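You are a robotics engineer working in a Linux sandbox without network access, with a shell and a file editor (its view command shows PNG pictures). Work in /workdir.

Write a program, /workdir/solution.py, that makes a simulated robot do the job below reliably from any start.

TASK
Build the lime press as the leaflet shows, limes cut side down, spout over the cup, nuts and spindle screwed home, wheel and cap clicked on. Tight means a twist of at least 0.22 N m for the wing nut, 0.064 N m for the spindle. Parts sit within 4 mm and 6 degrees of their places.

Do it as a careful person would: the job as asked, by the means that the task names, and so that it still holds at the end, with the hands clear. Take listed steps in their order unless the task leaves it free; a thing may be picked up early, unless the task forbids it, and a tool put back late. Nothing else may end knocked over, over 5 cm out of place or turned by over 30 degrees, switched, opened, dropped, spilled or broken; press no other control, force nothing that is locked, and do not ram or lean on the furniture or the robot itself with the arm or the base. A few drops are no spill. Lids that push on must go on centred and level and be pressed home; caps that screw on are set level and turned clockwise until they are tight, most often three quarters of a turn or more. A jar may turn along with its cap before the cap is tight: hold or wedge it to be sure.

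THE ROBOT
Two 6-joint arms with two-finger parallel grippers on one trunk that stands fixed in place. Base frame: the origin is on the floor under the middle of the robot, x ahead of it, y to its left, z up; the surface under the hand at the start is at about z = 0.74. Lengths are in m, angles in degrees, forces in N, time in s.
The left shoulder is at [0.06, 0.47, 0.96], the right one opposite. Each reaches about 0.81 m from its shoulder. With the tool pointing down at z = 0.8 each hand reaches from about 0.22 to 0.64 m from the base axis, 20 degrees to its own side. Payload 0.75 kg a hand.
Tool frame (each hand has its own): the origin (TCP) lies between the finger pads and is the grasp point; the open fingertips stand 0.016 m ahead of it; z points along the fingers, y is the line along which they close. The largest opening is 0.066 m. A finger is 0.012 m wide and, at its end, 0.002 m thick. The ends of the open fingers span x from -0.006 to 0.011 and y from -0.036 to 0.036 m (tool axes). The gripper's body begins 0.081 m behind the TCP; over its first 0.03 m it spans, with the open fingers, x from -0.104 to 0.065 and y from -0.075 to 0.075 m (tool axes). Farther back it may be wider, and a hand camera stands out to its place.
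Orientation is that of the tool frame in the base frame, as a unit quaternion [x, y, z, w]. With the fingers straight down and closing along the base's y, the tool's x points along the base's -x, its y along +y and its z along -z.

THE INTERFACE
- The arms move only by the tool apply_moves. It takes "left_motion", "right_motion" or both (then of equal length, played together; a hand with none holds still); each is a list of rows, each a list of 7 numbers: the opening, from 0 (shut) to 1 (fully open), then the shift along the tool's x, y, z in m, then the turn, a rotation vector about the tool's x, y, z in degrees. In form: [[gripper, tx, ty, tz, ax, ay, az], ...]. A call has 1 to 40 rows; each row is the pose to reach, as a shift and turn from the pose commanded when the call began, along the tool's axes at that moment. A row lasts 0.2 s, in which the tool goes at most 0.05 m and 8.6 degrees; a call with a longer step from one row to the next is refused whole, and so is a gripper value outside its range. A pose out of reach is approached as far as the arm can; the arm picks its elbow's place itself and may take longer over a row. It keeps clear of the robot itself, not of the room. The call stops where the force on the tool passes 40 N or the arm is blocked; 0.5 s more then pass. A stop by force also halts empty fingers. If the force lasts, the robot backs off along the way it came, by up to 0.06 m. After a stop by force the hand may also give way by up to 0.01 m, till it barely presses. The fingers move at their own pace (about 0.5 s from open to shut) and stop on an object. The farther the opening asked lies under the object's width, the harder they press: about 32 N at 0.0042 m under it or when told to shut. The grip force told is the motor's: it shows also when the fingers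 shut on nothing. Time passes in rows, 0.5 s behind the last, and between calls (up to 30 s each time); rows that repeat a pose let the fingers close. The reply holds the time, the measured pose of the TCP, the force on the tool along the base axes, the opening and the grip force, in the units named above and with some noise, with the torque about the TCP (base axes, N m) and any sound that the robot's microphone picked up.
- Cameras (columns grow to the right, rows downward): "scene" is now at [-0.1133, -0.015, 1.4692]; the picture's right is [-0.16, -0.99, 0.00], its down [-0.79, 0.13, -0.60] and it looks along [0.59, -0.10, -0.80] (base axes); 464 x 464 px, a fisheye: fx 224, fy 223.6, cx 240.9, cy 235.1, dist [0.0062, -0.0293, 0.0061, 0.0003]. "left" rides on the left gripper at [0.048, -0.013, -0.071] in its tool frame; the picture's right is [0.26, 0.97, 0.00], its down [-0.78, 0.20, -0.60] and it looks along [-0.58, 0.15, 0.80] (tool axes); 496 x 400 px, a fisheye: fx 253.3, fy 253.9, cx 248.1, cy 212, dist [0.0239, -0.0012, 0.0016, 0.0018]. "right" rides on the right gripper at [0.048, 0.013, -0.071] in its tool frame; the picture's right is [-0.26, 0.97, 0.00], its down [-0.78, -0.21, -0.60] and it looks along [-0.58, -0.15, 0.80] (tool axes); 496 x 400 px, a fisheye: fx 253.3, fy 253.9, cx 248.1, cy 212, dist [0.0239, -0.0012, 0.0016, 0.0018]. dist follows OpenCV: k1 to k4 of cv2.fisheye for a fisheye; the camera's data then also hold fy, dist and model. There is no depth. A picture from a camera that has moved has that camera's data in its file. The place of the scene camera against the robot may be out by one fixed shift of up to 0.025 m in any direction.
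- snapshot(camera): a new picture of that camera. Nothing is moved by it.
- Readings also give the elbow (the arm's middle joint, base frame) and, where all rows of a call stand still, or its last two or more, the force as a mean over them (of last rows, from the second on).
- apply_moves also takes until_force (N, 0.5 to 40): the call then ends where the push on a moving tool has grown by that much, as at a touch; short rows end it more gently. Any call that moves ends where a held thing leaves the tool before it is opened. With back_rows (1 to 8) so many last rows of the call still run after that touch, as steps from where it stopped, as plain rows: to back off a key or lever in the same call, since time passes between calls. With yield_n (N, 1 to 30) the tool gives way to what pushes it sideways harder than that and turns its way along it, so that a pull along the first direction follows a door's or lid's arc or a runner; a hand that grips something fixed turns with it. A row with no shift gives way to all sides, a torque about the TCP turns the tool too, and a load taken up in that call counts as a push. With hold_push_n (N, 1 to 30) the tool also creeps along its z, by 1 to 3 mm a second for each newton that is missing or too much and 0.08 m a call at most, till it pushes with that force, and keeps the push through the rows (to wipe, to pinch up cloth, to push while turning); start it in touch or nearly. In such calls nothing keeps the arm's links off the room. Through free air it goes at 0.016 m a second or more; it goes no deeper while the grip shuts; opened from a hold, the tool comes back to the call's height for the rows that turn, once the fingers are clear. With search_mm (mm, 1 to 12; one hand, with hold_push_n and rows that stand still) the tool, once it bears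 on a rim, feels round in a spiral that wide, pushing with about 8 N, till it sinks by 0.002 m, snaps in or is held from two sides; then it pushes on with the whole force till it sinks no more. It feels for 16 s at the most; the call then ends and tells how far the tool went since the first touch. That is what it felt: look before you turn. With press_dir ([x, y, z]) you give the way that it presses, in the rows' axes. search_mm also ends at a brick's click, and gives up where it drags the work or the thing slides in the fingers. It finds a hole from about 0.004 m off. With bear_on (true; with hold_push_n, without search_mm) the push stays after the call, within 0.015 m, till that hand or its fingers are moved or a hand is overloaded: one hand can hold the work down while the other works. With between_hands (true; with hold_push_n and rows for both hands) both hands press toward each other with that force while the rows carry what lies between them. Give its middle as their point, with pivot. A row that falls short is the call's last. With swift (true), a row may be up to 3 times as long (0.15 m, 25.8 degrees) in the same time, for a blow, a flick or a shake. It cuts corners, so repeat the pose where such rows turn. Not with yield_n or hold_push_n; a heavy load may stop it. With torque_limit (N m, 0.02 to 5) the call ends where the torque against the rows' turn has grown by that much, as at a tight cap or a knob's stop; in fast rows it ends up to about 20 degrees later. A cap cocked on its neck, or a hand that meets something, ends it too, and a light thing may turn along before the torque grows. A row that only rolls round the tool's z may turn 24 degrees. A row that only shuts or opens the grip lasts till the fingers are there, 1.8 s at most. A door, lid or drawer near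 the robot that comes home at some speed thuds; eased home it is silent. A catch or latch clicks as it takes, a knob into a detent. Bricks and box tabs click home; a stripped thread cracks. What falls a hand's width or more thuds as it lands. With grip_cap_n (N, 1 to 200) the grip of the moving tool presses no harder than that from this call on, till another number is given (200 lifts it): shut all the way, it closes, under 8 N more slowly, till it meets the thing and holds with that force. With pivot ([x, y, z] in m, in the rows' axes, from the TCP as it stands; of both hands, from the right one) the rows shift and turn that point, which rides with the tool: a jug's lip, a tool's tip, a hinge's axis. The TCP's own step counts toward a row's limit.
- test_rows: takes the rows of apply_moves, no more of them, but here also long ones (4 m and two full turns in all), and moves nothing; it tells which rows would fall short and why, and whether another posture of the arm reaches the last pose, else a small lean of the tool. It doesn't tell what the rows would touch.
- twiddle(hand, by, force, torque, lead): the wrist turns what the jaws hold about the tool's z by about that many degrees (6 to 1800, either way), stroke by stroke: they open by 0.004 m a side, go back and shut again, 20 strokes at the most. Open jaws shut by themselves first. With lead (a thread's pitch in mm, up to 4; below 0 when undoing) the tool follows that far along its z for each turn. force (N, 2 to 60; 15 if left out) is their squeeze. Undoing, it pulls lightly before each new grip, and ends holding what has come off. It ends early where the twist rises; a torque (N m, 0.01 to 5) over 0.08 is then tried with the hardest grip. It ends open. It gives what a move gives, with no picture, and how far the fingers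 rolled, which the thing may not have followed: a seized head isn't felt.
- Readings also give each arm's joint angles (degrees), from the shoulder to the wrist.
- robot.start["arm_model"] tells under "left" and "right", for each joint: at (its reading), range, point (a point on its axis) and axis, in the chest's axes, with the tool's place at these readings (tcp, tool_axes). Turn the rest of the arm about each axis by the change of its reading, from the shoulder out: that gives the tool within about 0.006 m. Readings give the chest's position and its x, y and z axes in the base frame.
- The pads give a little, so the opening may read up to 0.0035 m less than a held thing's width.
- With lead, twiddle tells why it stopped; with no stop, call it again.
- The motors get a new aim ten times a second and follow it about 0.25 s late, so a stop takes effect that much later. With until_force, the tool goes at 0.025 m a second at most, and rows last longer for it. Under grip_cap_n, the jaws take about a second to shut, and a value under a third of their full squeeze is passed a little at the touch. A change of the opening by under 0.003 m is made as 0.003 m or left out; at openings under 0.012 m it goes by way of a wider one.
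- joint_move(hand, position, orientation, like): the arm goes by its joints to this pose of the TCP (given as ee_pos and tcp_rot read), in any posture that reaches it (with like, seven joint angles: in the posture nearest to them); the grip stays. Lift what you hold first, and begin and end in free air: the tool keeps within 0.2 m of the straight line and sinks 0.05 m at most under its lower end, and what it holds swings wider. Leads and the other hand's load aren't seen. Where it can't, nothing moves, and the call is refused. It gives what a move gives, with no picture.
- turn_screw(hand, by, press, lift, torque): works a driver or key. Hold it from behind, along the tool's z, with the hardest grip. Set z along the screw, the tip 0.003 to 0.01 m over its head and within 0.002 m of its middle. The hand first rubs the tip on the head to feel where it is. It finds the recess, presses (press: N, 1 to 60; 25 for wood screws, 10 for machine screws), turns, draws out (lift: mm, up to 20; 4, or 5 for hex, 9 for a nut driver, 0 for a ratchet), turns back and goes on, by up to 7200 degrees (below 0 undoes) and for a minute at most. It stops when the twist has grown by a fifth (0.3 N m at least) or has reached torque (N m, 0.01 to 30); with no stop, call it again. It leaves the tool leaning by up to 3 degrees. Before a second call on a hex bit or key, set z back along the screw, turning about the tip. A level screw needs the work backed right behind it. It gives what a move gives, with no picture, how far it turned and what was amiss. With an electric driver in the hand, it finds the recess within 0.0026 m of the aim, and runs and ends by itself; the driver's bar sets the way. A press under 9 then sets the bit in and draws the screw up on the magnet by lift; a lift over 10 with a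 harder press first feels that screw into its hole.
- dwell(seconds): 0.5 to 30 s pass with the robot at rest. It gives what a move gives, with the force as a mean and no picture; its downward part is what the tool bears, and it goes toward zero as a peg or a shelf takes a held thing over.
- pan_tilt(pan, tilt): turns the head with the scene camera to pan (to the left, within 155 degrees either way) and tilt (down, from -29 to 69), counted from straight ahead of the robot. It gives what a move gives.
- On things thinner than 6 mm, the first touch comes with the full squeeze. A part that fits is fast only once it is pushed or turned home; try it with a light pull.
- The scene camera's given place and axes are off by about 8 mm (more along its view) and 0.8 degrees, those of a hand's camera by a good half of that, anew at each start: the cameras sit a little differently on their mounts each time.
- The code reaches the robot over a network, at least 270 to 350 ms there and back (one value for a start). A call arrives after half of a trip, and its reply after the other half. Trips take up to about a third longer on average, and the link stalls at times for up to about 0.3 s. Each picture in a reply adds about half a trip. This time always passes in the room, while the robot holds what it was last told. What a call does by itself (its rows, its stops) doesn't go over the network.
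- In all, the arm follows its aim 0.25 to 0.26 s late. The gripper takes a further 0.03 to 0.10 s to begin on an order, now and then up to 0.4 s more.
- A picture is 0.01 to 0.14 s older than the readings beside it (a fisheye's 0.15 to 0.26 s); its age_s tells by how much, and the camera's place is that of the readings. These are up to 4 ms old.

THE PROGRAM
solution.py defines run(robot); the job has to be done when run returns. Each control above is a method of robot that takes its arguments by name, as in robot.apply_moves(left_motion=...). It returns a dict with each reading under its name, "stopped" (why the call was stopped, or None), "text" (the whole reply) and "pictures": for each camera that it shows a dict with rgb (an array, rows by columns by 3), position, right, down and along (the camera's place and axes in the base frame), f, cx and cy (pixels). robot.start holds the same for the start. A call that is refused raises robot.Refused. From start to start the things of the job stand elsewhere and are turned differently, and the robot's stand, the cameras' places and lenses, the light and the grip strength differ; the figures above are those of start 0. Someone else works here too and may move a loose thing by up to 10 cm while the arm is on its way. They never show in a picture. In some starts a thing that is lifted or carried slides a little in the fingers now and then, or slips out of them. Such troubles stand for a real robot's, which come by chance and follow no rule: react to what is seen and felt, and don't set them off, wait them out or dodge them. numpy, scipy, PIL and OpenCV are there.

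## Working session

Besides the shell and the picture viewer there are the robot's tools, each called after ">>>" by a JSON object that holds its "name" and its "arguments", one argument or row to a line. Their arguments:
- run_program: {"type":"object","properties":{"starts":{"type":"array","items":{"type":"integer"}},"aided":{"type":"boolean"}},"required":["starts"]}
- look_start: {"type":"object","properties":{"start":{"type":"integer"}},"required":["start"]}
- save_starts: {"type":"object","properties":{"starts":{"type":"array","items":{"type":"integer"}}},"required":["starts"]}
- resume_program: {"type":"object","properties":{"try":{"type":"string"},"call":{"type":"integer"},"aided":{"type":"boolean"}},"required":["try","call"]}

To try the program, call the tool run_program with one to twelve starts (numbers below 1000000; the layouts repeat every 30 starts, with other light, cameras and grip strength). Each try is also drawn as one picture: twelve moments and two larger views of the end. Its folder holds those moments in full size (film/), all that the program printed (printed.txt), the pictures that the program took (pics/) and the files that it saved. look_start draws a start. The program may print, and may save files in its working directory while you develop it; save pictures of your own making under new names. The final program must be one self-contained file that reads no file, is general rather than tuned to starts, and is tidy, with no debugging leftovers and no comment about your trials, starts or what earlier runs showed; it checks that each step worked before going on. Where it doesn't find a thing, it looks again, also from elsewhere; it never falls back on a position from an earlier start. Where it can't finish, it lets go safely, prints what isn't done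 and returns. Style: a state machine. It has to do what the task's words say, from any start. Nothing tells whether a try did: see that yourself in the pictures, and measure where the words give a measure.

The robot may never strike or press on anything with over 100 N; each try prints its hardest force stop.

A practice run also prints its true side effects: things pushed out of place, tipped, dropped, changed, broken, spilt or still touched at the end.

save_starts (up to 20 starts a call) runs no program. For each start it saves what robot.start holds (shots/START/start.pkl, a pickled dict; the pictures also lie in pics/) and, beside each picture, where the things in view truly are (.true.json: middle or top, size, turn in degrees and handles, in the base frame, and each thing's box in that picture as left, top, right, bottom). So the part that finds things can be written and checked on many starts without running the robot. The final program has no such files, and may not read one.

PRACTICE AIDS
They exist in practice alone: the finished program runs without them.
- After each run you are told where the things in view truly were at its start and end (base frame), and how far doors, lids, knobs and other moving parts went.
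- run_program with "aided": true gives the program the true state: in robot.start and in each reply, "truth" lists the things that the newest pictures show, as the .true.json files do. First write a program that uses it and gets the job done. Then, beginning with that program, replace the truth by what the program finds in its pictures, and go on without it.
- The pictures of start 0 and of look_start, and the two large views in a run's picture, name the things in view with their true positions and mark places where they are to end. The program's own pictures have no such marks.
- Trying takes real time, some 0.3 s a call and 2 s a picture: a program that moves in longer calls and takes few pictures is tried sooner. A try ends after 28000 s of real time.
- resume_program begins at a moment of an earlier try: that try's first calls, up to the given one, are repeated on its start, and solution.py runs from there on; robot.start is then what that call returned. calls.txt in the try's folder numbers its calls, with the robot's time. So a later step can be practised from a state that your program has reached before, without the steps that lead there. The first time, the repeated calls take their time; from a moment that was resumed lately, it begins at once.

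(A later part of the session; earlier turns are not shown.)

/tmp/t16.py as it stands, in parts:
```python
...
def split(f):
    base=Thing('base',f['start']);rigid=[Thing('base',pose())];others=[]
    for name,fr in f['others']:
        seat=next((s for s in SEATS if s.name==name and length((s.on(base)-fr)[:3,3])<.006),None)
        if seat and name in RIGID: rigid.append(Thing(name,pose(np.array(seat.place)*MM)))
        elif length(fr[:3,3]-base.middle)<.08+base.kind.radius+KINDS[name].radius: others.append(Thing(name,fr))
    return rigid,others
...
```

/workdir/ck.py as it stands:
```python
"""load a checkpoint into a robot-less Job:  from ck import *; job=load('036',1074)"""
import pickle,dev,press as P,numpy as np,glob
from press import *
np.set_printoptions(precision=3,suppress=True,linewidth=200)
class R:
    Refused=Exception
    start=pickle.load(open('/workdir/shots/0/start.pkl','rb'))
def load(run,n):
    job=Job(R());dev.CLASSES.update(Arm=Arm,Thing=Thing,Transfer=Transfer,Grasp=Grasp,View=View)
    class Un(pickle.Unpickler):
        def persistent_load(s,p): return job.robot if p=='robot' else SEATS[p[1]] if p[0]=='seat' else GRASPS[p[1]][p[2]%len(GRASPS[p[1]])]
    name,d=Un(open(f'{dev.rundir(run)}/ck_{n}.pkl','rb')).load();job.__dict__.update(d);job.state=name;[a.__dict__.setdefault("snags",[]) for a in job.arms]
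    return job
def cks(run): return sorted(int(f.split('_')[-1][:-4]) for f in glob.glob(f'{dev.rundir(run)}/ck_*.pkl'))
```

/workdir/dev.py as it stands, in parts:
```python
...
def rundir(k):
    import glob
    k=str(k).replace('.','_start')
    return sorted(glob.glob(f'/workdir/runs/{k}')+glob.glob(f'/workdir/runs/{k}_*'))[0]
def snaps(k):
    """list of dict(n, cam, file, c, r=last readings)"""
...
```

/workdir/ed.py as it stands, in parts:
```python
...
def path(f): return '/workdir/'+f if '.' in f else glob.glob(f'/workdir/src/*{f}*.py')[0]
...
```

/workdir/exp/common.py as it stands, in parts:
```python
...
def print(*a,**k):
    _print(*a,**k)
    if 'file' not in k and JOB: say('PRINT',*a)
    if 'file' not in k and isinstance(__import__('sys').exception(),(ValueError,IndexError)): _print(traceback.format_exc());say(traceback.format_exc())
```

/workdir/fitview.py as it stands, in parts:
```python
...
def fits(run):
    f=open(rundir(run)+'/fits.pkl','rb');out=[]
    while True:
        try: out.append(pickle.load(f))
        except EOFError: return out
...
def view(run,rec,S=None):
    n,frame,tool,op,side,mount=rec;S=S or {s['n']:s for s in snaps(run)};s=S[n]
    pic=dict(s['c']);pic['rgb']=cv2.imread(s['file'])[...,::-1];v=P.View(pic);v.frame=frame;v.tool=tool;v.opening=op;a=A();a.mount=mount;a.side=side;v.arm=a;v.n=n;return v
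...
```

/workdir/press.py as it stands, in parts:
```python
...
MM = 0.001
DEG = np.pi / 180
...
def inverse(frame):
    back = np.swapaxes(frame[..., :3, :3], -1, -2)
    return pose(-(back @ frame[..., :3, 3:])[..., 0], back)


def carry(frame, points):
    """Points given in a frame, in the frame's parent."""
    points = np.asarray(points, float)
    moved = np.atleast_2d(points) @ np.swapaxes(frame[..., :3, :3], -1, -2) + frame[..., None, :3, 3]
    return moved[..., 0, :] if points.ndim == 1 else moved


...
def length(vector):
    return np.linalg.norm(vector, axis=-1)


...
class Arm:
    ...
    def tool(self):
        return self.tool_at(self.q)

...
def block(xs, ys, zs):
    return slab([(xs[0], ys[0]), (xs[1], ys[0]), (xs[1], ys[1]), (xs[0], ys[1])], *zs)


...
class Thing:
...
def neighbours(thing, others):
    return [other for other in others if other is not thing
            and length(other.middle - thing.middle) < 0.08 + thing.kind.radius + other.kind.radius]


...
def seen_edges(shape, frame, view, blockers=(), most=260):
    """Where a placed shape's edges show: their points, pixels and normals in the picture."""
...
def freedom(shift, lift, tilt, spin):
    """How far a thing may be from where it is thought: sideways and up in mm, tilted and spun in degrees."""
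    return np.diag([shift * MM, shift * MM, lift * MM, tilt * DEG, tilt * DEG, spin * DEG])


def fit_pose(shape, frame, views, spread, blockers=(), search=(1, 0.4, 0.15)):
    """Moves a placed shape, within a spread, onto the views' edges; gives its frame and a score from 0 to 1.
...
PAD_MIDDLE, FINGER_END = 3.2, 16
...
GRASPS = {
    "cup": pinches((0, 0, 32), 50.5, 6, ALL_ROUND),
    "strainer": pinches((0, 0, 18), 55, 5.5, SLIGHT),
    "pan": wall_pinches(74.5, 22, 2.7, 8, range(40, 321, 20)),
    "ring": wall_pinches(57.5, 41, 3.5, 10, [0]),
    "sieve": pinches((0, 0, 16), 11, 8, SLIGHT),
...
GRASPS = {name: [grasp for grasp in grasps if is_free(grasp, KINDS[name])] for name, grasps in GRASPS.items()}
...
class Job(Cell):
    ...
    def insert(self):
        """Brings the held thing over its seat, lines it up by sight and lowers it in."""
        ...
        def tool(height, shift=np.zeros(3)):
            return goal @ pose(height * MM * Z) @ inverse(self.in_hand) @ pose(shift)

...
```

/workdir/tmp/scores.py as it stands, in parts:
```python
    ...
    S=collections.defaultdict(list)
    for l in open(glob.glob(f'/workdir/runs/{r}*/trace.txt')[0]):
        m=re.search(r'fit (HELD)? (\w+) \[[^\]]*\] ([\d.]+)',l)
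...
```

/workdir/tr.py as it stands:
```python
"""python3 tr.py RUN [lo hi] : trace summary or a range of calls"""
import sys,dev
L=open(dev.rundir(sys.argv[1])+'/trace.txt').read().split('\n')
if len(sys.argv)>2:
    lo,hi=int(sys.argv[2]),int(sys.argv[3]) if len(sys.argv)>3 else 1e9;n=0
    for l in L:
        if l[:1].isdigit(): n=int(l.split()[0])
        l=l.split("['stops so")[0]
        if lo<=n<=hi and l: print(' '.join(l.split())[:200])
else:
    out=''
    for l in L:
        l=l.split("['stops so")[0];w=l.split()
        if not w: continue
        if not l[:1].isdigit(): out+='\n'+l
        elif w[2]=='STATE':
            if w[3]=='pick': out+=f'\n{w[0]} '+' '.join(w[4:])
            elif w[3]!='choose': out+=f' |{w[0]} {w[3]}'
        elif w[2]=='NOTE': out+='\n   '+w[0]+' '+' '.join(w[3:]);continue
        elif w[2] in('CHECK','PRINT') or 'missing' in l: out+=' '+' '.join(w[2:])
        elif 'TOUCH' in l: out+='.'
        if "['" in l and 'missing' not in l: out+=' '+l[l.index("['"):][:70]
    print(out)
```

```bash
cd /workdir && cat > /tmp/t30.py <<'E'
import sys,glob,re; sys.path.insert(0,'/workdir')
from ck import *
import fitview as fv, dev
for d in sorted(glob.glob('/workdir/runs/04[2-9]_start*')):
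    run=d.split('/')[-1].replace('_start','.');L=open(d+'/trace.txt').read().split('\n');spans=[];cur=None
    for l in L:
        w=l.split()
        if len(w)>3 and w[2]=='STATE':
            if cur: spans.append((*cur,int(w[0]),w[3]));cur=None
            if w[3]=='insert' and w[5]=='spindle': cur=(int(w[0]),w[-1])
    if not spans: continue
    F=[f for f in fv.fits(run) if f['name']=='spindle' and f['held']]
    for lo,lean,hi,nxt in spans:
        g=next(g for g in GRASPS['spindle'] if abs(g.width-.028)<1e-4 and abs(np.degrees(np.arccos(-g.tool[2,2]))-abs(float(lean[4:])))<1)
        out=[]
        for f in F:
            n,frame,tool,*_=f['views'][0]
            if lo<=n<=hi:
                ih=inverse(tool)@f['frame'];a=ih[:3,2];c=carry(ih,np.array([0,0,.0535]))/MM
                out.append(f"{np.degrees(np.arctan2(a[0],-a[2])):.1f}/{np.degrees(np.arcsin(a[1])):.1f}({c[0]:.1f},{c[2]:.1f})")
        print(run,lo,lean,hi-lo,nxt,' '.join(out[:3]),'..',out[-1] if out else '',flush=True)
E
python3 /tmp/t30.py
```

```text
042.31 982 lean30 15 regrip 28.6/1.7(6.0,6.6) 30.1/1.0(5.8,6.7) 30.2/0.9(5.7,6.7) .. 30.2/0.9(5.7,6.7)
042.32 1036 lean30 15 regrip 29.9/1.4(2.7,8.2) 30.1/1.0(3.1,7.3) 30.1/1.2(2.7,8.1) .. 30.1/1.2(2.7,8.1)
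042.34 888 lean40 15 regrip 40.1/1.0(3.2,6.6) 38.9/-0.3(3.2,6.6) 39.0/-0.4(3.1,6.8) .. 39.0/-0.4(3.1,6.8)
042.36 1019 lean40 16 regrip 39.6/-0.0(2.7,5.0) 39.5/-0.0(2.6,5.2) 39.5/-0.0(2.7,5.1) .. 39.5/-0.0(2.7,5.1)
042.37 900 lean40 18 regrip -41.0/0.6(3.5,5.5) -40.9/0.6(3.4,5.6) -39.9/0.5(3.2,5.7) .. -39.9/0.5(3.2,5.7)Traceback (most recent call last):
  File "/tmp/t30.py", line 14, in <module>
    g=next(g for g in GRASPS['spindle'] if abs(g.width-.028)<1e-4 and abs(np.degrees(np.arccos(-g.tool[2,2]))-abs(float(lean[4:])))<1)
StopIteration
```

```bash
cd /workdir && sed -i '/g=next(g for g in GRASPS/d' /tmp/t30.py && python3 /tmp/t30.py
```

```text
042.31 982 lean30 15 regrip 28.6/1.7(6.0,6.6) 30.1/1.0(5.8,6.7) 30.2/0.9(5.7,6.7) .. 30.2/0.9(5.7,6.7)
042.32 1036 lean30 15 regrip 29.9/1.4(2.7,8.2) 30.1/1.0(3.1,7.3) 30.1/1.2(2.7,8.1) .. 30.1/1.2(2.7,8.1)
042.34 888 lean40 15 regrip 40.1/1.0(3.2,6.6) 38.9/-0.3(3.2,6.6) 39.0/-0.4(3.1,6.8) .. 39.0/-0.4(3.1,6.8)
042.36 1019 lean40 16 regrip 39.6/-0.0(2.7,5.0) 39.5/-0.0(2.6,5.2) 39.5/-0.0(2.7,5.1) .. 39.5/-0.0(2.7,5.1)
042.37 900 lean40 18 regrip -41.0/0.6(3.5,5.5) -40.9/0.6(3.4,5.6) -39.9/0.5(3.2,5.7) .. -39.9/0.5(3.2,5.7)
042.41 1055 lean50 18 regrip 49.7/-0.2(4.1,5.9) 53.6/0.8(1.9,8.2) 53.4/0.7(1.9,8.3) .. 53.4/0.7(1.9,8.3)
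043.42 1125 lean40 14 regrip 39.1/0.5(4.9,6.4) 39.6/0.7(4.7,6.5) 39.6/0.6(4.8,6.3) .. 39.6/0.6(4.8,6.3)
043.45 907 lean40 17 regrip -39.6/-0.2(2.9,6.1) -39.6/-0.2(2.7,6.3) -39.7/-0.3(2.5,6.2) .. -39.7/-0.3(2.5,6.2)
043.49 921 lean40 15 regrip 38.5/-1.0(1.6,6.0) 37.9/-2.4(3.9,3.0) 36.6/-2.3(3.0,5.9) .. 36.6/-2.3(3.0,5.9)
043.51 861 lean46 15 regrip 45.0/-0.2(2.2,6.4) 47.1/0.7(2.4,5.8) 46.8/1.0(2.4,5.9) .. 46.8/1.0(2.4,5.9)
043.52 1092 lean30 16 regrip 29.6/1.3(4.8,6.4) 30.7/2.0(3.7,9.0) 30.8/2.1(3.7,8.8) .. 30.8/2.1(3.7,8.8)
043.56 979 lean40 17 regrip -41.0/-0.2(3.6,5.8) -40.5/-0.2(3.4,5.9) -40.8/-0.2(3.4,5.9) .. -40.8/-0.2(3.4,5.9)
044.60 906 lean40 14 regrip -38.8/-0.1(1.4,7.1) -39.0/-0.1(1.4,7.2) -38.9/0.1(1.3,7.2) .. -38.9/0.1(1.3,7.2)
044.68 895 lean30 15 regrip 29.6/-3.6(4.5,4.9) 27.2/-1.5(4.1,6.9) 28.7/-1.2(4.4,5.0) .. 28.7/-1.2(4.4,5.0)
044.76 912 lean46 16 regrip 48.4/0.6(2.3,9.1) 48.3/0.4(2.5,8.6) 48.9/1.3(2.2,9.1) .. 48.9/1.3(2.2,9.1)
044.78 898 lean46 16 regrip 44.3/-0.6(3.0,6.2) 44.2/-0.6(2.9,6.2) 44.3/-0.8(2.9,6.2) .. 44.3/-0.8(2.9,6.2)
044.79 880 lean40 8 regrip 36.8/-1.7(3.9,6.9) 37.5/-1.6(3.2,7.2) 37.6/-1.9(3.2,7.3) .. 37.6/-1.9(3.2,7.3)
044.80 939 lean30 16 regrip 31.4/1.5(2.8,7.0) 31.0/-0.5(3.4,5.2) 31.4/1.2(2.8,7.0) .. 31.4/1.2(2.8,7.0)
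044.85 869 lean40 16 regrip 39.1/-0.9(4.4,8.2) 40.0/-0.2(4.2,7.7) 40.3/-0.5(4.2,7.2) .. 40.3/-0.5(4.2,7.2)
044.88 1069 lean30 16 regrip 31.2/-0.3(2.5,6.1) 31.4/-0.5(2.6,5.5) 31.5/-0.5(1.4,7.2) .. 31.5/-0.5(1.4,7.2)
046.61 977 lean40 1 recover  .. 
046.61 996 lean46 1 recover  .. 
046.61 1033 lean40 19 regrip -39.8/-1.2(2.8,5.5) -40.4/-1.0(3.0,5.3) -40.8/-1.1(2.6,5.8) .. -40.8/-1.1(2.6,5.8)
046.62 889 lean40 105 regrip 34.5/-1.5(3.6,7.3) 34.4/-1.2(3.5,7.3) 34.5/-1.1(3.5,7.3) .. 42.3/5.0(3.6,6.3)
046.64 967 lean40 17 regrip 39.8/0.5(3.0,4.8) 40.0/0.3(3.0,4.8) 40.4/0.5(2.9,4.8) .. 40.4/0.5(2.9,4.8)
046.65 972 lean46 15 regrip 43.9/-0.4(3.4,5.7) 45.5/1.7(3.0,6.2) 44.9/0.7(3.1,6.3) .. 44.9/0.7(3.1,6.3)
046.66 972 lean40 16 regrip 39.6/-0.3(2.9,4.2) 39.7/-0.1(2.9,4.3) 39.9/-0.4(2.7,4.4) .. 39.9/-0.4(2.7,4.4)
046.67 850 lean40 15 regrip 39.0/-0.1(2.1,5.3) 38.5/-0.5(1.9,5.5) 38.7/-0.7(2.0,5.3) .. 38.7/-0.7(2.0,5.3)
046.69 957 lean40 17 regrip -41.9/0.4(2.0,6.6) -40.7/0.3(1.7,6.8) -40.3/0.4(1.6,6.9) .. -40.3/0.4(1.6,6.9)
046.71 868 lean46 15 regrip 46.4/-0.0(3.8,6.2) 47.1/0.7(4.4,6.0) 48.2/0.1(4.2,6.1) .. 48.2/0.1(4.2,6.1)
046.72 1048 lean40 15 regrip 40.9/1.5(2.6,6.5) 39.1/-0.3(3.5,4.7) 38.6/-0.6(2.6,7.0) .. 38.6/-0.6(2.6,7.0)
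046.74 903 lean40 16 regrip 39.7/-0.0(3.3,6.3) 39.2/0.9(1.8,8.1) 40.1/1.6(2.6,7.6) .. 40.1/1.6(2.6,7.6)
```

```bash
cd /workdir && cat > /tmp/t31.py <<'E'
import sys; sys.path.insert(0,'/workdir')
from ck import *
import fitview as fv, dev
run='046.62';job=load(run,889);S={s['n']:s for s in dev.snaps(run)};g0=job.gripped
def d(ih):
    a=ih[:3,2];c=carry(ih,np.array([0,0,.0535]))/MM
    return f"{np.degrees(np.arctan2(a[0],-a[2])):.1f}/{np.degrees(np.arcsin(a[1])):.1f}({c[0]:.1f},{c[2]:.1f})"
print(d(g0))
for f in fv.fits(run):
    if f['name']=='spindle' and f['held'] and f['views'][0][0]>889:
        v=fv.view(run,f['views'][0],S);v.load=[];line=f"{v.n} was {d(inverse(v.tool)@f['frame'])} {f.get('score',0):.2f}"
        t=Thing('spindle',v.tool@g0)
        axes, lever = v.tool[:3, :3], t.middle - carry(v.tool, np.array([PAD_MIDDLE, 0, 10]) * MM)
        ap = np.block([[axes, np.cross(axes.T, lever).T], [0 * axes, axes]]) * np.repeat([MM, DEG], 3)
        for sp in (ap * (2.5, 1.2, 1.5, 2, 3, 2.5), ap * (7, 2, 7, 6, 20, 8)):
            fr,s=fit_pose(t.kind,t.frame,[v],sp,[]);line+=f' | {d(inverse(v.tool)@fr)} {s:.2f}'
        print(line)
E
python3 /tmp/t31.py
```

```text
40.1/0.2(3.2,5.7)
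891 was 34.5/-1.5(3.6,7.3) 0.35 | 39.1/-0.0(3.5,6.2) 0.28 | 34.5/-1.5(3.6,7.3) 0.35
893 was 34.4/-1.2(3.5,7.3) 0.28 | 39.3/0.1(3.6,5.6) 0.28 | 38.5/0.3(3.6,5.9) 0.28
900 was 34.5/-1.1(3.5,7.3) 0.29 | 39.4/0.9(3.7,5.3) 0.34 | 38.7/-0.7(4.0,5.1) 0.28
902 was 34.6/-1.2(3.5,7.3) 0.29 | 39.1/0.8(3.6,5.5) 0.30 | 38.5/-0.3(3.9,5.3) 0.29
909 was 34.4/-1.0(3.6,7.2) 0.30 | 39.1/0.4(3.6,5.5) 0.33 | 38.8/-0.7(4.0,5.1) 0.30
911 was 34.3/-1.3(3.5,7.3) 0.29 | 39.3/0.7(3.6,5.4) 0.31 | 38.8/0.6(3.8,5.3) 0.31
917 was 34.8/-1.4(3.6,7.6) 0.32 | 39.6/0.7(3.6,5.8) 0.31 | 41.1/2.8(3.6,5.7) 0.34
919 was 34.6/-1.3(3.8,7.4) 0.30 | 41.6/2.2(3.7,5.7) 0.30 | 41.5/2.9(3.4,6.0) 0.34
925 was 34.6/-1.4(3.7,7.6) 0.32 | 41.1/2.2(3.8,5.6) 0.34 | 41.3/2.7(3.6,5.8) 0.35
927 was 35.2/-1.4(3.7,7.4) 0.31 | 40.6/2.3(3.7,5.7) 0.33 | 35.2/-1.2(3.7,7.5) 0.29
934 was 34.7/-1.3(3.7,7.6) 0.32 | 39.4/0.6(3.7,5.9) 0.32 | 36.0/-1.8(3.6,7.7) 0.35
936 was 35.0/-1.3(3.8,7.5) 0.32 | 39.3/0.5(3.8,6.4) 0.27 | 41.8/2.7(3.5,6.0) 0.35
943 was 34.2/-1.4(3.8,7.6) 0.30 | 42.2/2.3(3.8,5.4) 0.34 | 42.5/2.8(3.7,5.5) 0.36
945 was 34.9/-1.6(3.7,7.5) 0.30 | 41.6/2.4(3.8,5.4) 0.32 | 42.7/2.6(3.7,5.5) 0.34
951 was 35.0/-1.7(3.7,7.7) 0.31 | 42.1/2.2(3.9,5.2) 0.33 | 42.5/2.5(3.9,5.1) 0.34
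953 was 35.3/-1.8(3.9,7.5) 0.30 | 42.5/2.2(3.9,5.2) 0.32 | 42.6/2.4(3.9,5.1) 0.32
962 was 34.1/-1.2(3.8,7.6) 0.33 | 41.1/0.5(3.9,5.3) 0.32 | 42.7/2.4(3.9,5.1) 0.35
964 was 34.5/-1.1(3.9,7.6) 0.33 | 42.0/2.3(3.9,5.3) 0.34 | 42.4/2.6(3.9,5.2) 0.33
968 was 34.4/-1.1(3.8,7.7) 0.34 | 42.3/2.2(3.9,5.3) 0.34 | 42.8/2.6(3.7,5.4) 0.35
970 was 34.4/-0.3(3.3,9.0) 0.34 | 42.6/2.2(3.9,5.3) 0.32 | 42.8/2.4(3.8,5.4) 0.33
978 was 43.0/2.2(3.9,5.3) 0.36 | 41.1/0.6(3.8,5.5) 0.35 | 43.0/2.3(3.8,5.5) 0.36
980 was 42.7/2.6(3.8,5.4) 0.35 | 41.0/0.8(3.8,5.6) 0.35 | 34.3/-0.2(4.3,7.7) 0.28
994 was 42.3/5.0(3.6,6.3) 0.37 | 41.0/1.5(3.9,5.9) 0.36 | 42.2/4.9(3.6,6.4) 0.38
```

```bash
cd /workdir && for s in 64 72; do python3 tr.py 046.$s | grep -E "PRINT (pick: the (left|pan)|put_down)" | cut -c1-260; done; python3 tr.py 046.69 891 921 | grep -vE "STATE|missing" | cut -c1-130
```

```text
86 left pan stage w3 lean0. PRINT pick: the left hand doesn't get round the pan |93 recover |94 review |102 search |106 locate [('leaflet', np.float64(0.32)), ('spindle', np.float64(0.29)), ('nut', np.float64(0.33)), ('pan', np.float64(0.32))] missing []
81 left pan stage w3 lean0. PRINT pick: the pan isn't gripped |90 recover |92 search |96 locate [('rack', np.float64(0.32)), ('pan', np.float64(0.33))] missing []
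867 right nut stage w10 lean44. |876 put_down. PRINT put_down: the nut isn't where it should be |883 recover |884 search |889 locate [('rack', np.float64(0.32)), ('nut', np.float64(0.21))] missing []
891 2129s/1762 fit base [889, 891] 0.57 [-0.3 1.1 0.1] [-0.1 -0. -0.1] 0.8s
891 2129s/1763 fit ring [889, 891] 0.53 [-1. -0.9 1.4] [ 0. 0.1 -0. ] 0.1s
891 2129s/1763 fit plate [889, 891] 0.39 [-1.3 -0.4 1.7] [-0. 0.1 0. ] 0.1s
891 2129s/1763 CENTRE ring[-0.8 0.1 -0.7] plate[-1.5 0.3 0.6]
892 2140s/1777 l 15 [ 300. 400. 1030.] err [ 1.1 1.8 -1.8] [ 0.1 -0.5 -0. ] F [ 5.1 -2.7 1.1] op65.6
893 2146s/1779 r 24 [ 685.6 -315.1 808.3] err [-0.4 2.6 -0.1] [-0.1 -0.2 -0.3] F [1. 0.4 2.4] op65.6
894 2146s/1780 fit spindle [894] 0.23 [-2. 0.5 4.4] [ 0. -3.6 0.6] 0.1s
895 2149s/1780 r 4 [ 712.9 -301.7 793.3] err [ 1.8 -0.5 2.1] [ 0.1 0.1 -0.4] F [-5.7 -0.8 1.8] op25.8
896 2149s/1781 fit spindle [894, 896] 0.24 [-0.5 -0.7 -0.1] [ 0.1 -0.3 -1.4] 0.1s
897 2151s/1782 r 2 [ 712.8 -301.3 785. ] err [ 1. -2. 3.3] [ 0.2 -0. 0. ] F [17.2 4.2 -5.1] op22.8
898 2154s/1783 r 7 [ 725. -293.8 760. ] err [-2.3 1.5 -2.6] [ 0. -0.3 0.1] F [-15.2 -4.9 3.2] op22.8
899 2155s/1783 r 1 [ 725. -293.8 760. ] err [-1.2 2.9 -1.5] [-0.5 -0.1 -0.1] F [-2.4 -1.5 2.9] op22.8
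900 2156s/1783 r 1 [ 725. -293.8 760. ] err [-1. 1.8 -1.6] [-0.2 0. 0. ] F [-12. -3.8 4.5] op22.4
901 2158s/1784 r 4 TOUCH [ 726.9 -292.6 756. ] err [-2.5 5.4 -4. ] [-0.5 -0.3 0.1] F [-14.5 -3.7 5.8] op22.8
901 2158s/1784 PRINT pick: the right hand doesn't get round the spindle
902 2160s/1785 r 4 [ 730. -292.7 792.5] err [ 2.2 -3.9 5.2] [ 0.5 0.2 -0.2] F [16.1 3.6 -4.5] op22.8
903 2166s/1787 r 19 [ 620.9 -342.7 901.3] err [1.4 0.5 2.9] [-0. 0.2 0.2] F [11.3 1.7 -1.9] op65.6
905 2169s/1788 r 10 [ 659.8 -433.8 864.8] err [ 0.4 -0.6 -2.3] [ 0.3 -0.2 0.1] F [ 1. -0.4 2.9] op65.6
907 2173s/1790 r 7 [ 679.4 -361.3 871. ] err [-2.7 3.4 1.5] [ 0.1 -0.2 -0.3] F [-6.2 -1.1 0.9] op65.6
909 2177s/1792 r 10 [ 655.6 -282.3 871. ] err [-0.2 1.2 -1. ] [-0.1 -0. -0.2] F [-9.6 -4.6 -0.1] op65.6
911 2187s/1799 r 25 [ 687.3 -295.8 806. ] err [ 2.8 -0.9 -2.4] [-0.3 0.4 -0.1] F [0.5 0.1 3.1] op65.6
912 2187s/1800 fit spindle [912] 0.29 [ 0.4 -2.1 3.2] [-0.2 5.7 0.7] 0.1s
913 2190s/1800 r 5 [ 711.4 -275. 791. ] err [ 0.3 -0.4 0.5] [ 0. -0. -0.1] F [-9.4 -2.6 3.1] op25.5
914 2190s/1801 fit spindle [912, 914] 0.29 [-0.4 -0. 0.9] [-0. -0.4 0.2] 0.1s
915 2192s/1802 r 3 [ 712.4 -272.5 781.9] err [ 2.1 -1.1 -0.1] [-0.1 0.2 -0. ] F [-5.9 -2.3 2.9] op22.4
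916 2195s/1803 r 8 [ 722.2 -262.6 757.7] err [ 3.5 -1.7 -0.8] [0.1 0.4 0. ] F [-10.3 -5.2 4.3] op22.4
917 2196s/1803 r 1 [ 722.2 -262.6 757.7] err [ 3.5 -1.9 -0.2] [ 0.3 0.3 -0.2] F [1.8 1.3 7.5] op22.8
918 2198s/1803 r 1 [ 722.2 -262.6 757.7] err [ 3.4 -1.8 -0.4] [ 0.2 -0. -0.3] F [-6.7 -2.6 7.8] op22.4
919 2199s/1804 r 1 [ 722.2 -262.6 757.7] err [ 3.2 -1.6 -0.5] [ 0.2 0.3 -0.3] F [-5.6 -3.1 6.9] op22.1
920 2200s/1804 r 1 [ 722.2 -262.6 757.7] err [ 3.5 -1.7 -0.3] [ 0.3 0.2 -0.2] F [4.4 2.1 7.9] op22.4
921 2202s/1805 r 4 TOUCH [ 723.9 -261. 753.7] err [ 5.2 -3.9 -3.5] [0.4 0.6 0.2] F [-11.3 -5.4 9.4] op22.4
921 2202s/1805 PRINT pick: the right hand doesn't get round the spindle
```

```bash
cd /workdir && python3 tr.py 046.64 86 93 | grep -vE "missing" | cut -c1-130; python3 tr.py 046.72 81 91 | grep -vE "missing" | cut -c1-130; python3 fitview.py 046.64 89,91 && cp tmp/a.png tmp/b.png; python3 fitview.py 046.72 83,85; python3 -c "
import cv2,numpy as np
a,b=cv2.imread('tmp/b.png'),cv2.imread('tmp/a.png');cv2.imwrite('tmp/a.png',np.vstack([a,b]))"
```

```text
86 273s/489 fit pan [84, 86] 0.33 [ 0.7 -0.6 -0.2] [ 0.3 -0. 0.7] 0.2s
86 273s/491 fit pan [84, 86] 0.32 [0. 0. 0.] [-0.2 -0. -0.4] 0.1s
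86 273s/513 STATE pick left pan stage w3 lean0
87 288s/516 l 22 [542.2 263.9 889. ] err [-1.3 0.3 0.5] [ 0.2 0.1 -0.1] F [ 1.9 -0.1 -2.6] op65.9
88 288s/517 fit pan [88] 0.28 [-0.5 -2. 1.3] [-0.1 0. -0. ] 0.1s
89 292s/518 l 10 [544.7 232. 794. ] err [1.7 0.6 0.6] [-0. -0.1 -0.1] F [-1.9 0.7 2.8] op17.0
90 292s/519 fit pan [88, 90] 0.22 [ 1. 2.1 -0.3] [ 0.2 -0.1 -0. ] 0.1s
91 294s/520 l 2 [543.6 234.1 788.8] err [ 1.2 -0.8 -0.9] [-0.1 -0.1 -0.1] F [ 1. -1.2 3.2] op17.0
92 296s/521 l 5 [543.6 234.1 772.8] err [-0.6 0.5 -5.4] [-0.1 0.1 0. ] F [-10.7 6.4 12.4] op17.5
93 298s/521 l 3 TOUCH [543.6 234.1 768.8] err [-2.7 -0.5 -9.6] [ 0.2 -0.5 0.1] F [-3.5 1. 16.7] op17.5
93 298s/521 PRINT pick: the left hand doesn't get round the pan
93 298s/521 STATE recover left pan stage w3 lean0
81 249s/466 fit pan [79, 81] 0.33 [-0.2 0. -0.6] [ 0. -0.1 0.2] 0.1s
81 249s/468 fit pan [79, 81] 0.34 [-0. 0. -0.1] [-0.1 -0. -0. ] 0.0s
81 249s/497 STATE pick left pan stage w3 lean0
82 265s/500 l 18 [479.3 183.4 890. ] err [-0.2 0.6 -0. ] [ 0.1 0.1 -0.1] F [-3.9 3.2 0.7] op65.9
83 265s/502 fit pan [83] 0.42 [-0.2 -0.4 -0. ] [ 0. -0. -0.] 0.1s
84 269s/503 l 10 [463.7 157.4 795. ] err [-0.8 0.1 -0.6] [-0.1 -0.2 -0.2] F [ 1.2 -0.4 2.3] op17.0
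85 269s/503 fit pan [83, 85] 0.24 [ 0. 0. -0.] [ 0. 0. -0.] 0.1s
86 271s/504 l 2 [463.8 157.4 791.1] err [-0.3 -0.1 -0.8] [-0.1 -0.3 0.2] F [ 0.8 -0.9 2.1] op17.0
87 273s/504 l 5 [463.8 157.4 775.1] err [ 2.1 -0. 2.3] [ 0.1 0.5 -0.1] F [-6.1 3.3 2.7] op17.0
88 275s/505 l 1 [463.8 157.4 775.1] err [0. 0.4 1.8] [0. 0. 0.1] F [ 0.2 -0.2 -3.8] op17.0
89 276s/505 l 2 TOUCH [463.8 157.4 771.1] err [-0.9 0.6 -1. ] [-0.2 -0.1 0. ] F [-5.9 5.7 2.2] op17.0
90 278s/506 l open 0.0 -> 0.0 sq25 moved [-0.2 -0.1 0. ]
90 278s/506 PRINT pick: the pan isn't gripped
90 278s/506 STATE recover left pan stage w3 lean0
91 279s/506 l open 7.0 -> 5.9 sq0 moved [-0.1 -0. 0.1]
```

View /workdir/tmp/a.png

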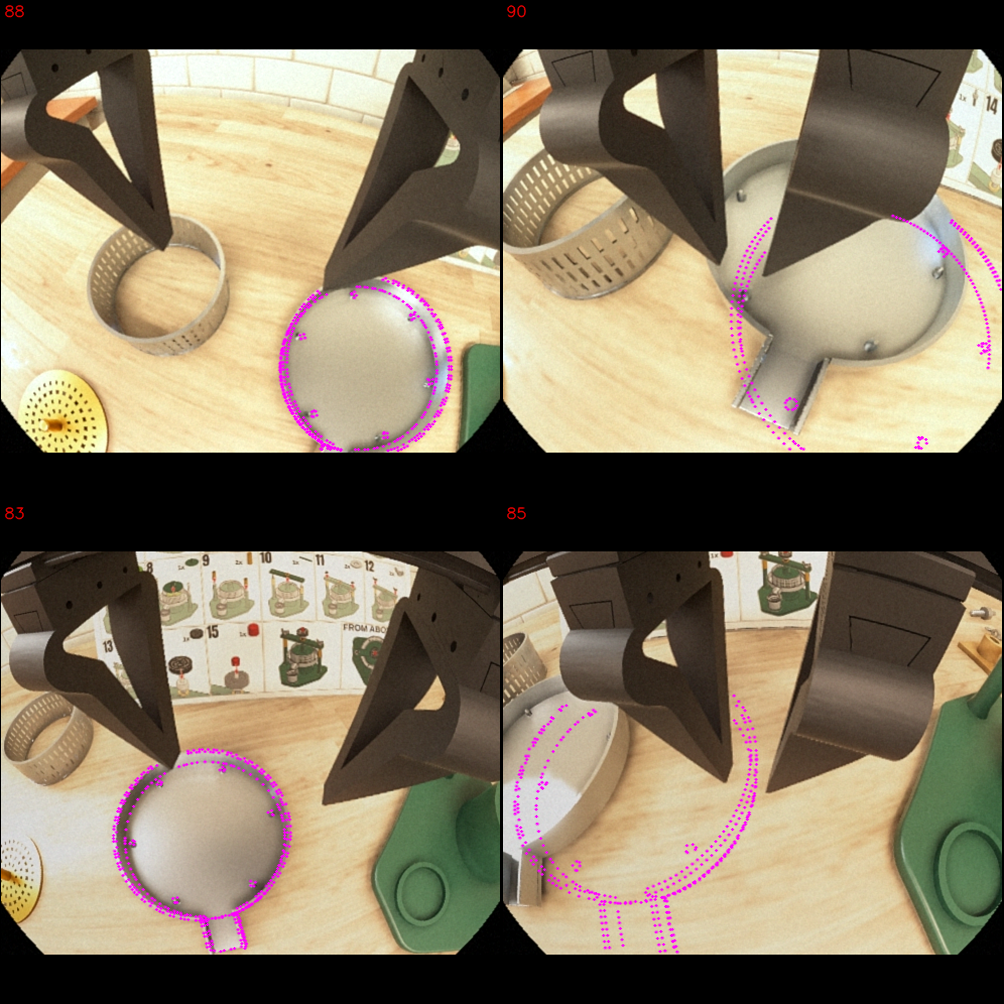

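```bash
cd /workdir && cat > /tmp/t32.py <<'E'
import sys,glob,re,pickle; sys.path.insert(0,'/workdir')
from ck import *
import fitview as fv, dev
rows=[]
for run in sys.argv[1:]:
    d=dev.rundir(run);S={s['n']:s for s in dev.snaps(run)};picks=[]
    for l in open(d+'/trace.txt'):
        w=l.split()
        if len(w)>5 and w[2]=='STATE' and w[3] in('pick','regrip','nudge'): picks.append((int(w[0]),w[5]))
    F=fv.fits(run)
    for n,name in picks:
        fs=[f for f in F if f['name']==name and not f['held'] and len(f['views'])==2 and n<f['views'][0][0]<n+8 and f['views'][1][0]<n+10][:1]
        for f in fs:
            try: job=load(run,n)
            except Exception: continue
            t=Thing(name,f['frame']);near=[o for o in neighbours(t,job.things) if length(o.middle-t.middle)>.012 or o.name!=name]
            vs=[fv.view(run,r,S) for r in f['views']]
            for v in vs: v.load=[]
            sc=[fit_pose(t.kind,t.frame,[v],freedom(1,1,.3,.3),near,())[1] for v in vs]
            cnt=len(seen_edges(t.kind,t.frame,vs[1],near)[0])
            if sc[1]<.2 or sc[1]<.5*sc[0]: print(run,n,name,f"{f['score']:.2f}",np.round(sc,2),cnt,flush=True)
            rows.append(1)
print(len(rows))
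E
(python3 /tmp/t32.py 046.61 046.62 046.64 046.65 046.66 046.67 044.57 044.63 044.60 > /tmp/o1 2>&1 &) ; python3 /tmp/t32.py 046.69 046.70 046.71 046.72 046.74 044.76 044.78 044.80 044.88; sleep 8; cat /tmp/o1
```

```text
046.69 126 cup 0.02 [0.02 0.02] 265
046.72 81 pan 0.24 [0.42 0.04] 254
046.74 142 strainer 0.04 [0.04 0.04] 307
046.74 865 spindle 0.15 [0.15 0.13] 236
046.74 893 spindle 0.21 [0.19 0.19] 194
044.76 233 sieve 0.06 [0.07 0.06] 196
343
046.62 116 cup 0.02 [0.02 0.02] 270
046.64 86 pan 0.22 [0.33 0.07] 191
046.65 114 strainer 0.07 [0.07 0.07] 310
046.66 108 cup 0.04 [0.04 0.04] 273
371
```

```bash
cd /workdir && python3 tr.py 046.72 867 905 | grep -vE "missing" | cut -c1-130; python3 fitview.py 046.72 872,878,883,893 nut 0.08 1
```

```text
867 2073s/1727 fit nut [867] 0.38 [ 0.3 0.3 -0.3] [ 0.1 0.1 -4.6] 0.2s
867 2073s/1727 STATE choose
867 2073s/1745 STATE pick right nut stage w10 lean44
868 2087s/1749 r 27 [306. -21.7 793.3] err [-0.5 -1.2 -0.8] [-0.2 -0.2 0. ] F [-5. -5.5 2.4] op65.9
869 2087s/1750 fit nut [869] 0.36 [-0.7 0.6 -0.3] [1.1 0.5 1.2] 0.2s
870 2090s/1751 r 4 [287.4 -43.9 778.3] err [-0.6 -3.1 -0.2] [ 0.2 -0. -0.4] F [-2.6 -2.9 2.7] op23.7
871 2090s/1752 fit nut [869, 871] 0.36 [ 0.2 -0.2 -0.4] [0.1 0.1 0.1] 0.4s
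872 2093s/1753 r 2 [288.3 -43.8 773.8] err [ 0.8 1. -0.1] [-0. 0.1 -0. ] F [1.7 1.4 1.6] op23.7
873 2094s/1753 r 2 [289.7 -42.1 767.2] err [ 0.6 0.3 -0. ] [-0.1 0. -0. ] F [-4.3 -3.4 5.1] op23.7
874 2096s/1754 r 2 TOUCH [290.5 -41.1 763.2] err [-0.2 -0.2 -0.4] [-0.1 -0.1 -0.1] F [-5.2 -6.5 5.3] op23.7
875 2097s/1754 r open 0.0 -> 8.9 sq32 moved [ 0.6 -0.5 0.5]
876 2099s/1756 r 4 [291.2 -40.6 788. ] err [0.8 0.6 0.6] [0.1 0.1 0.2] F [ 5.2 5.7 -7.2] op8.9
876 2099s/1756 STATE put_down right nut stage w10 lean44
877 2107s/1759 r 31 [283.3 -53.6 788.9] err [ 0.9 0.3 -0.5] [-0. 0.1 -0. ] F [-5.7 -6.6 3.6] op8.9
878 2107s/1760 fit HELD nut [878] 0.21 [-0.4 -0.2 -0.6] [-0.9 -0.9 1.3] 0.1s
879 2110s/1761 r 5 [283.2 -53.1 769.7] err [ 1.2 0.9 -1.1] [ 0. -0.1 0.3] F [-6.9 -6.4 2.1] op8.9
880 2112s/1762 r 5 TOUCH [283.2 -53.1 762.2] err [ 1.2 2.5 -2. ] [-0.1 0.1 -0.5] F [-3.5 -4.9 5.5] op8.9
881 2113s/1763 r open 16.9 -> 17.0 sq0 moved [-1.3 0.8 0.4]
882 2116s/1763 r 5 [284.3 -50.3 804.2] err [-0.8 -0.6 1.6] [0. 0.1 0.3] F [ 6.5 8.4 -6.3] op17.0
883 2116s/1765 fit nut [883] 0.14 [-1. 2.5 0.2] [ 0.2 0.4 -0.1] 0.1s
883 2116s/1765 PRINT put_down: the nut isn't where it should be
883 2116s/1765 STATE recover right nut stage w10 lean44
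884 2118s/1766 r 4 [283.8 -50.4 832.4] err [-0.2 -1. 1.3] [0.1 0.5 0.4] F [ 0.4 0.5 -5.1] op17.0
884 2118s/1766 STATE choose
884 2118s/1766 STATE search
885 2123s/1768 r 14 [289.4 -49.7 875.5] err [-0.4 0.7 0.8] [-0.1 0.1 0. ] F [ 6.5 9.2 -1.9] op65.9
887 2130s/1771 r 23 [ 300. -400. 1030.] err [ 1.3 -2.7 -1.2] [-0.1 -0.4 -0.1] F [4.9 2. 2.9] op65.9
888 2136s/1773 l 24 [290. -35.1 871.3] err [-2.8 -1.9 -1.2] [-0.1 -0.3 0.2] F [ 0.7 -1.2 2.3] op65.9
889 2136s/1774 STATE locate
889 2136s/1775 STATE choose
889 2136s/1781 STATE pick left nut seat w17 lean0
890 2146s/1783 l 6 [304.3 -34.2 803.6] err [ 1.6 2.4 -0.2] [-0.1 -0.2 -0.5] F [ 0.9 -1.5 2.7] op65.9
891 2146s/1785 fit nut [891] 0.44 [-0.3 -0.7 -0.3] [0. 0. 1.2] 0.1s
892 2149s/1786 l 5 [273.6 -34.4 788.6] err [ 0.8 -0.7 -1.1] [-0. -0.3 0.1] F [ 0.5 -0.9 1.7] op31.1
893 2149s/1787 fit nut [891, 893] 0.41 [ 0.2 0.1 -0.9] [-0. -0. 0.3] 0.2s
894 2151s/1787 l 1 [273.7 -34.1 785.7] err [ 0.8 -0.2 -0.3] [ 0.1 0.2 -0.2] F [-5.1 10.7 1.5] op31.1
895 2153s/1788 l 6 [273.7 -34.1 763.2] err [ 1.1 -0.2 0.2] [ 0. 0.2 -0. ] F [-0.1 2.4 3. ] op31.1
896 2155s/1788 l 2 TOUCH [273.7 -34.1 759.2] err [ 0.3 0.1 -0.6] [0.1 0.3 0.4] F [-2.9 8.6 4.6] op31.1
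897 2156s/1789 l open 0.0 -> 15.9 sq32 moved [-2.2 0.8 -0.1]
898 2158s/1790 l 4 [274.5 -36.1 784.9] err [ 1.6 -0.1 4.2] [ 0.3 0.7 -0. ] F [ 0.3 -2.3 -4.8] op15.9
898 2158s/1790 STATE insert left nut seat w17 lean0
899 2165s/1793 l 26 [225.6 146.2 982.1] err [-0.8 0.6 0.1] [-0. 0.2 0.3] F [ 4.7 -7.8 0.4] op15.9
900 2165s/1794 fit HELD nut [900] 0.47 [ 1.4 -0.1 -1.9] [ 1.2 -2.7 -0.1] 0.1s
900 2165s/1794 fit base [900] 0.44 [ 0.8 -1.2 0. ] [0.1 0. 0. ] 0.3s
901 2168s/1795 l 7 [233. 116.1 961.1] err [ 0.2 -0.2 1.1] [-0.2 -0. -0. ] F [ 0.4 -0.5 2.9] op15.9
902 2168s/1796 fit HELD nut [902] 0.46 [ 0.3 0.1 -0.4] [ 0.4 -0.3 -0.2] 0.1s
902 2168s/1797 fit base [900, 902] 0.47 [ 0.1 0. -0.1] [0. 0. 0.1] 0.6s
903 2171s/1798 l 1 [231.7 115.9 959.3] err [ 0. -0.5 0.4] [ 0.3 0.3 -0.2] F [ 4.3 -8.6 -1.3] op15.9
904 2173s/1799 l 2 [231.7 115.9 956.3] err [-0.6 -0. 0.8] [-0. -0. -0.3] F [ 0.7 -1. 2.9] op15.9
905 2174s/1799 l 1 [231.7 115.9 956.3] err [0.5 1.9 0.7] [-0.6 0.1 0. ] F [ 2.3 -5.6 -1.7] op15.9
```

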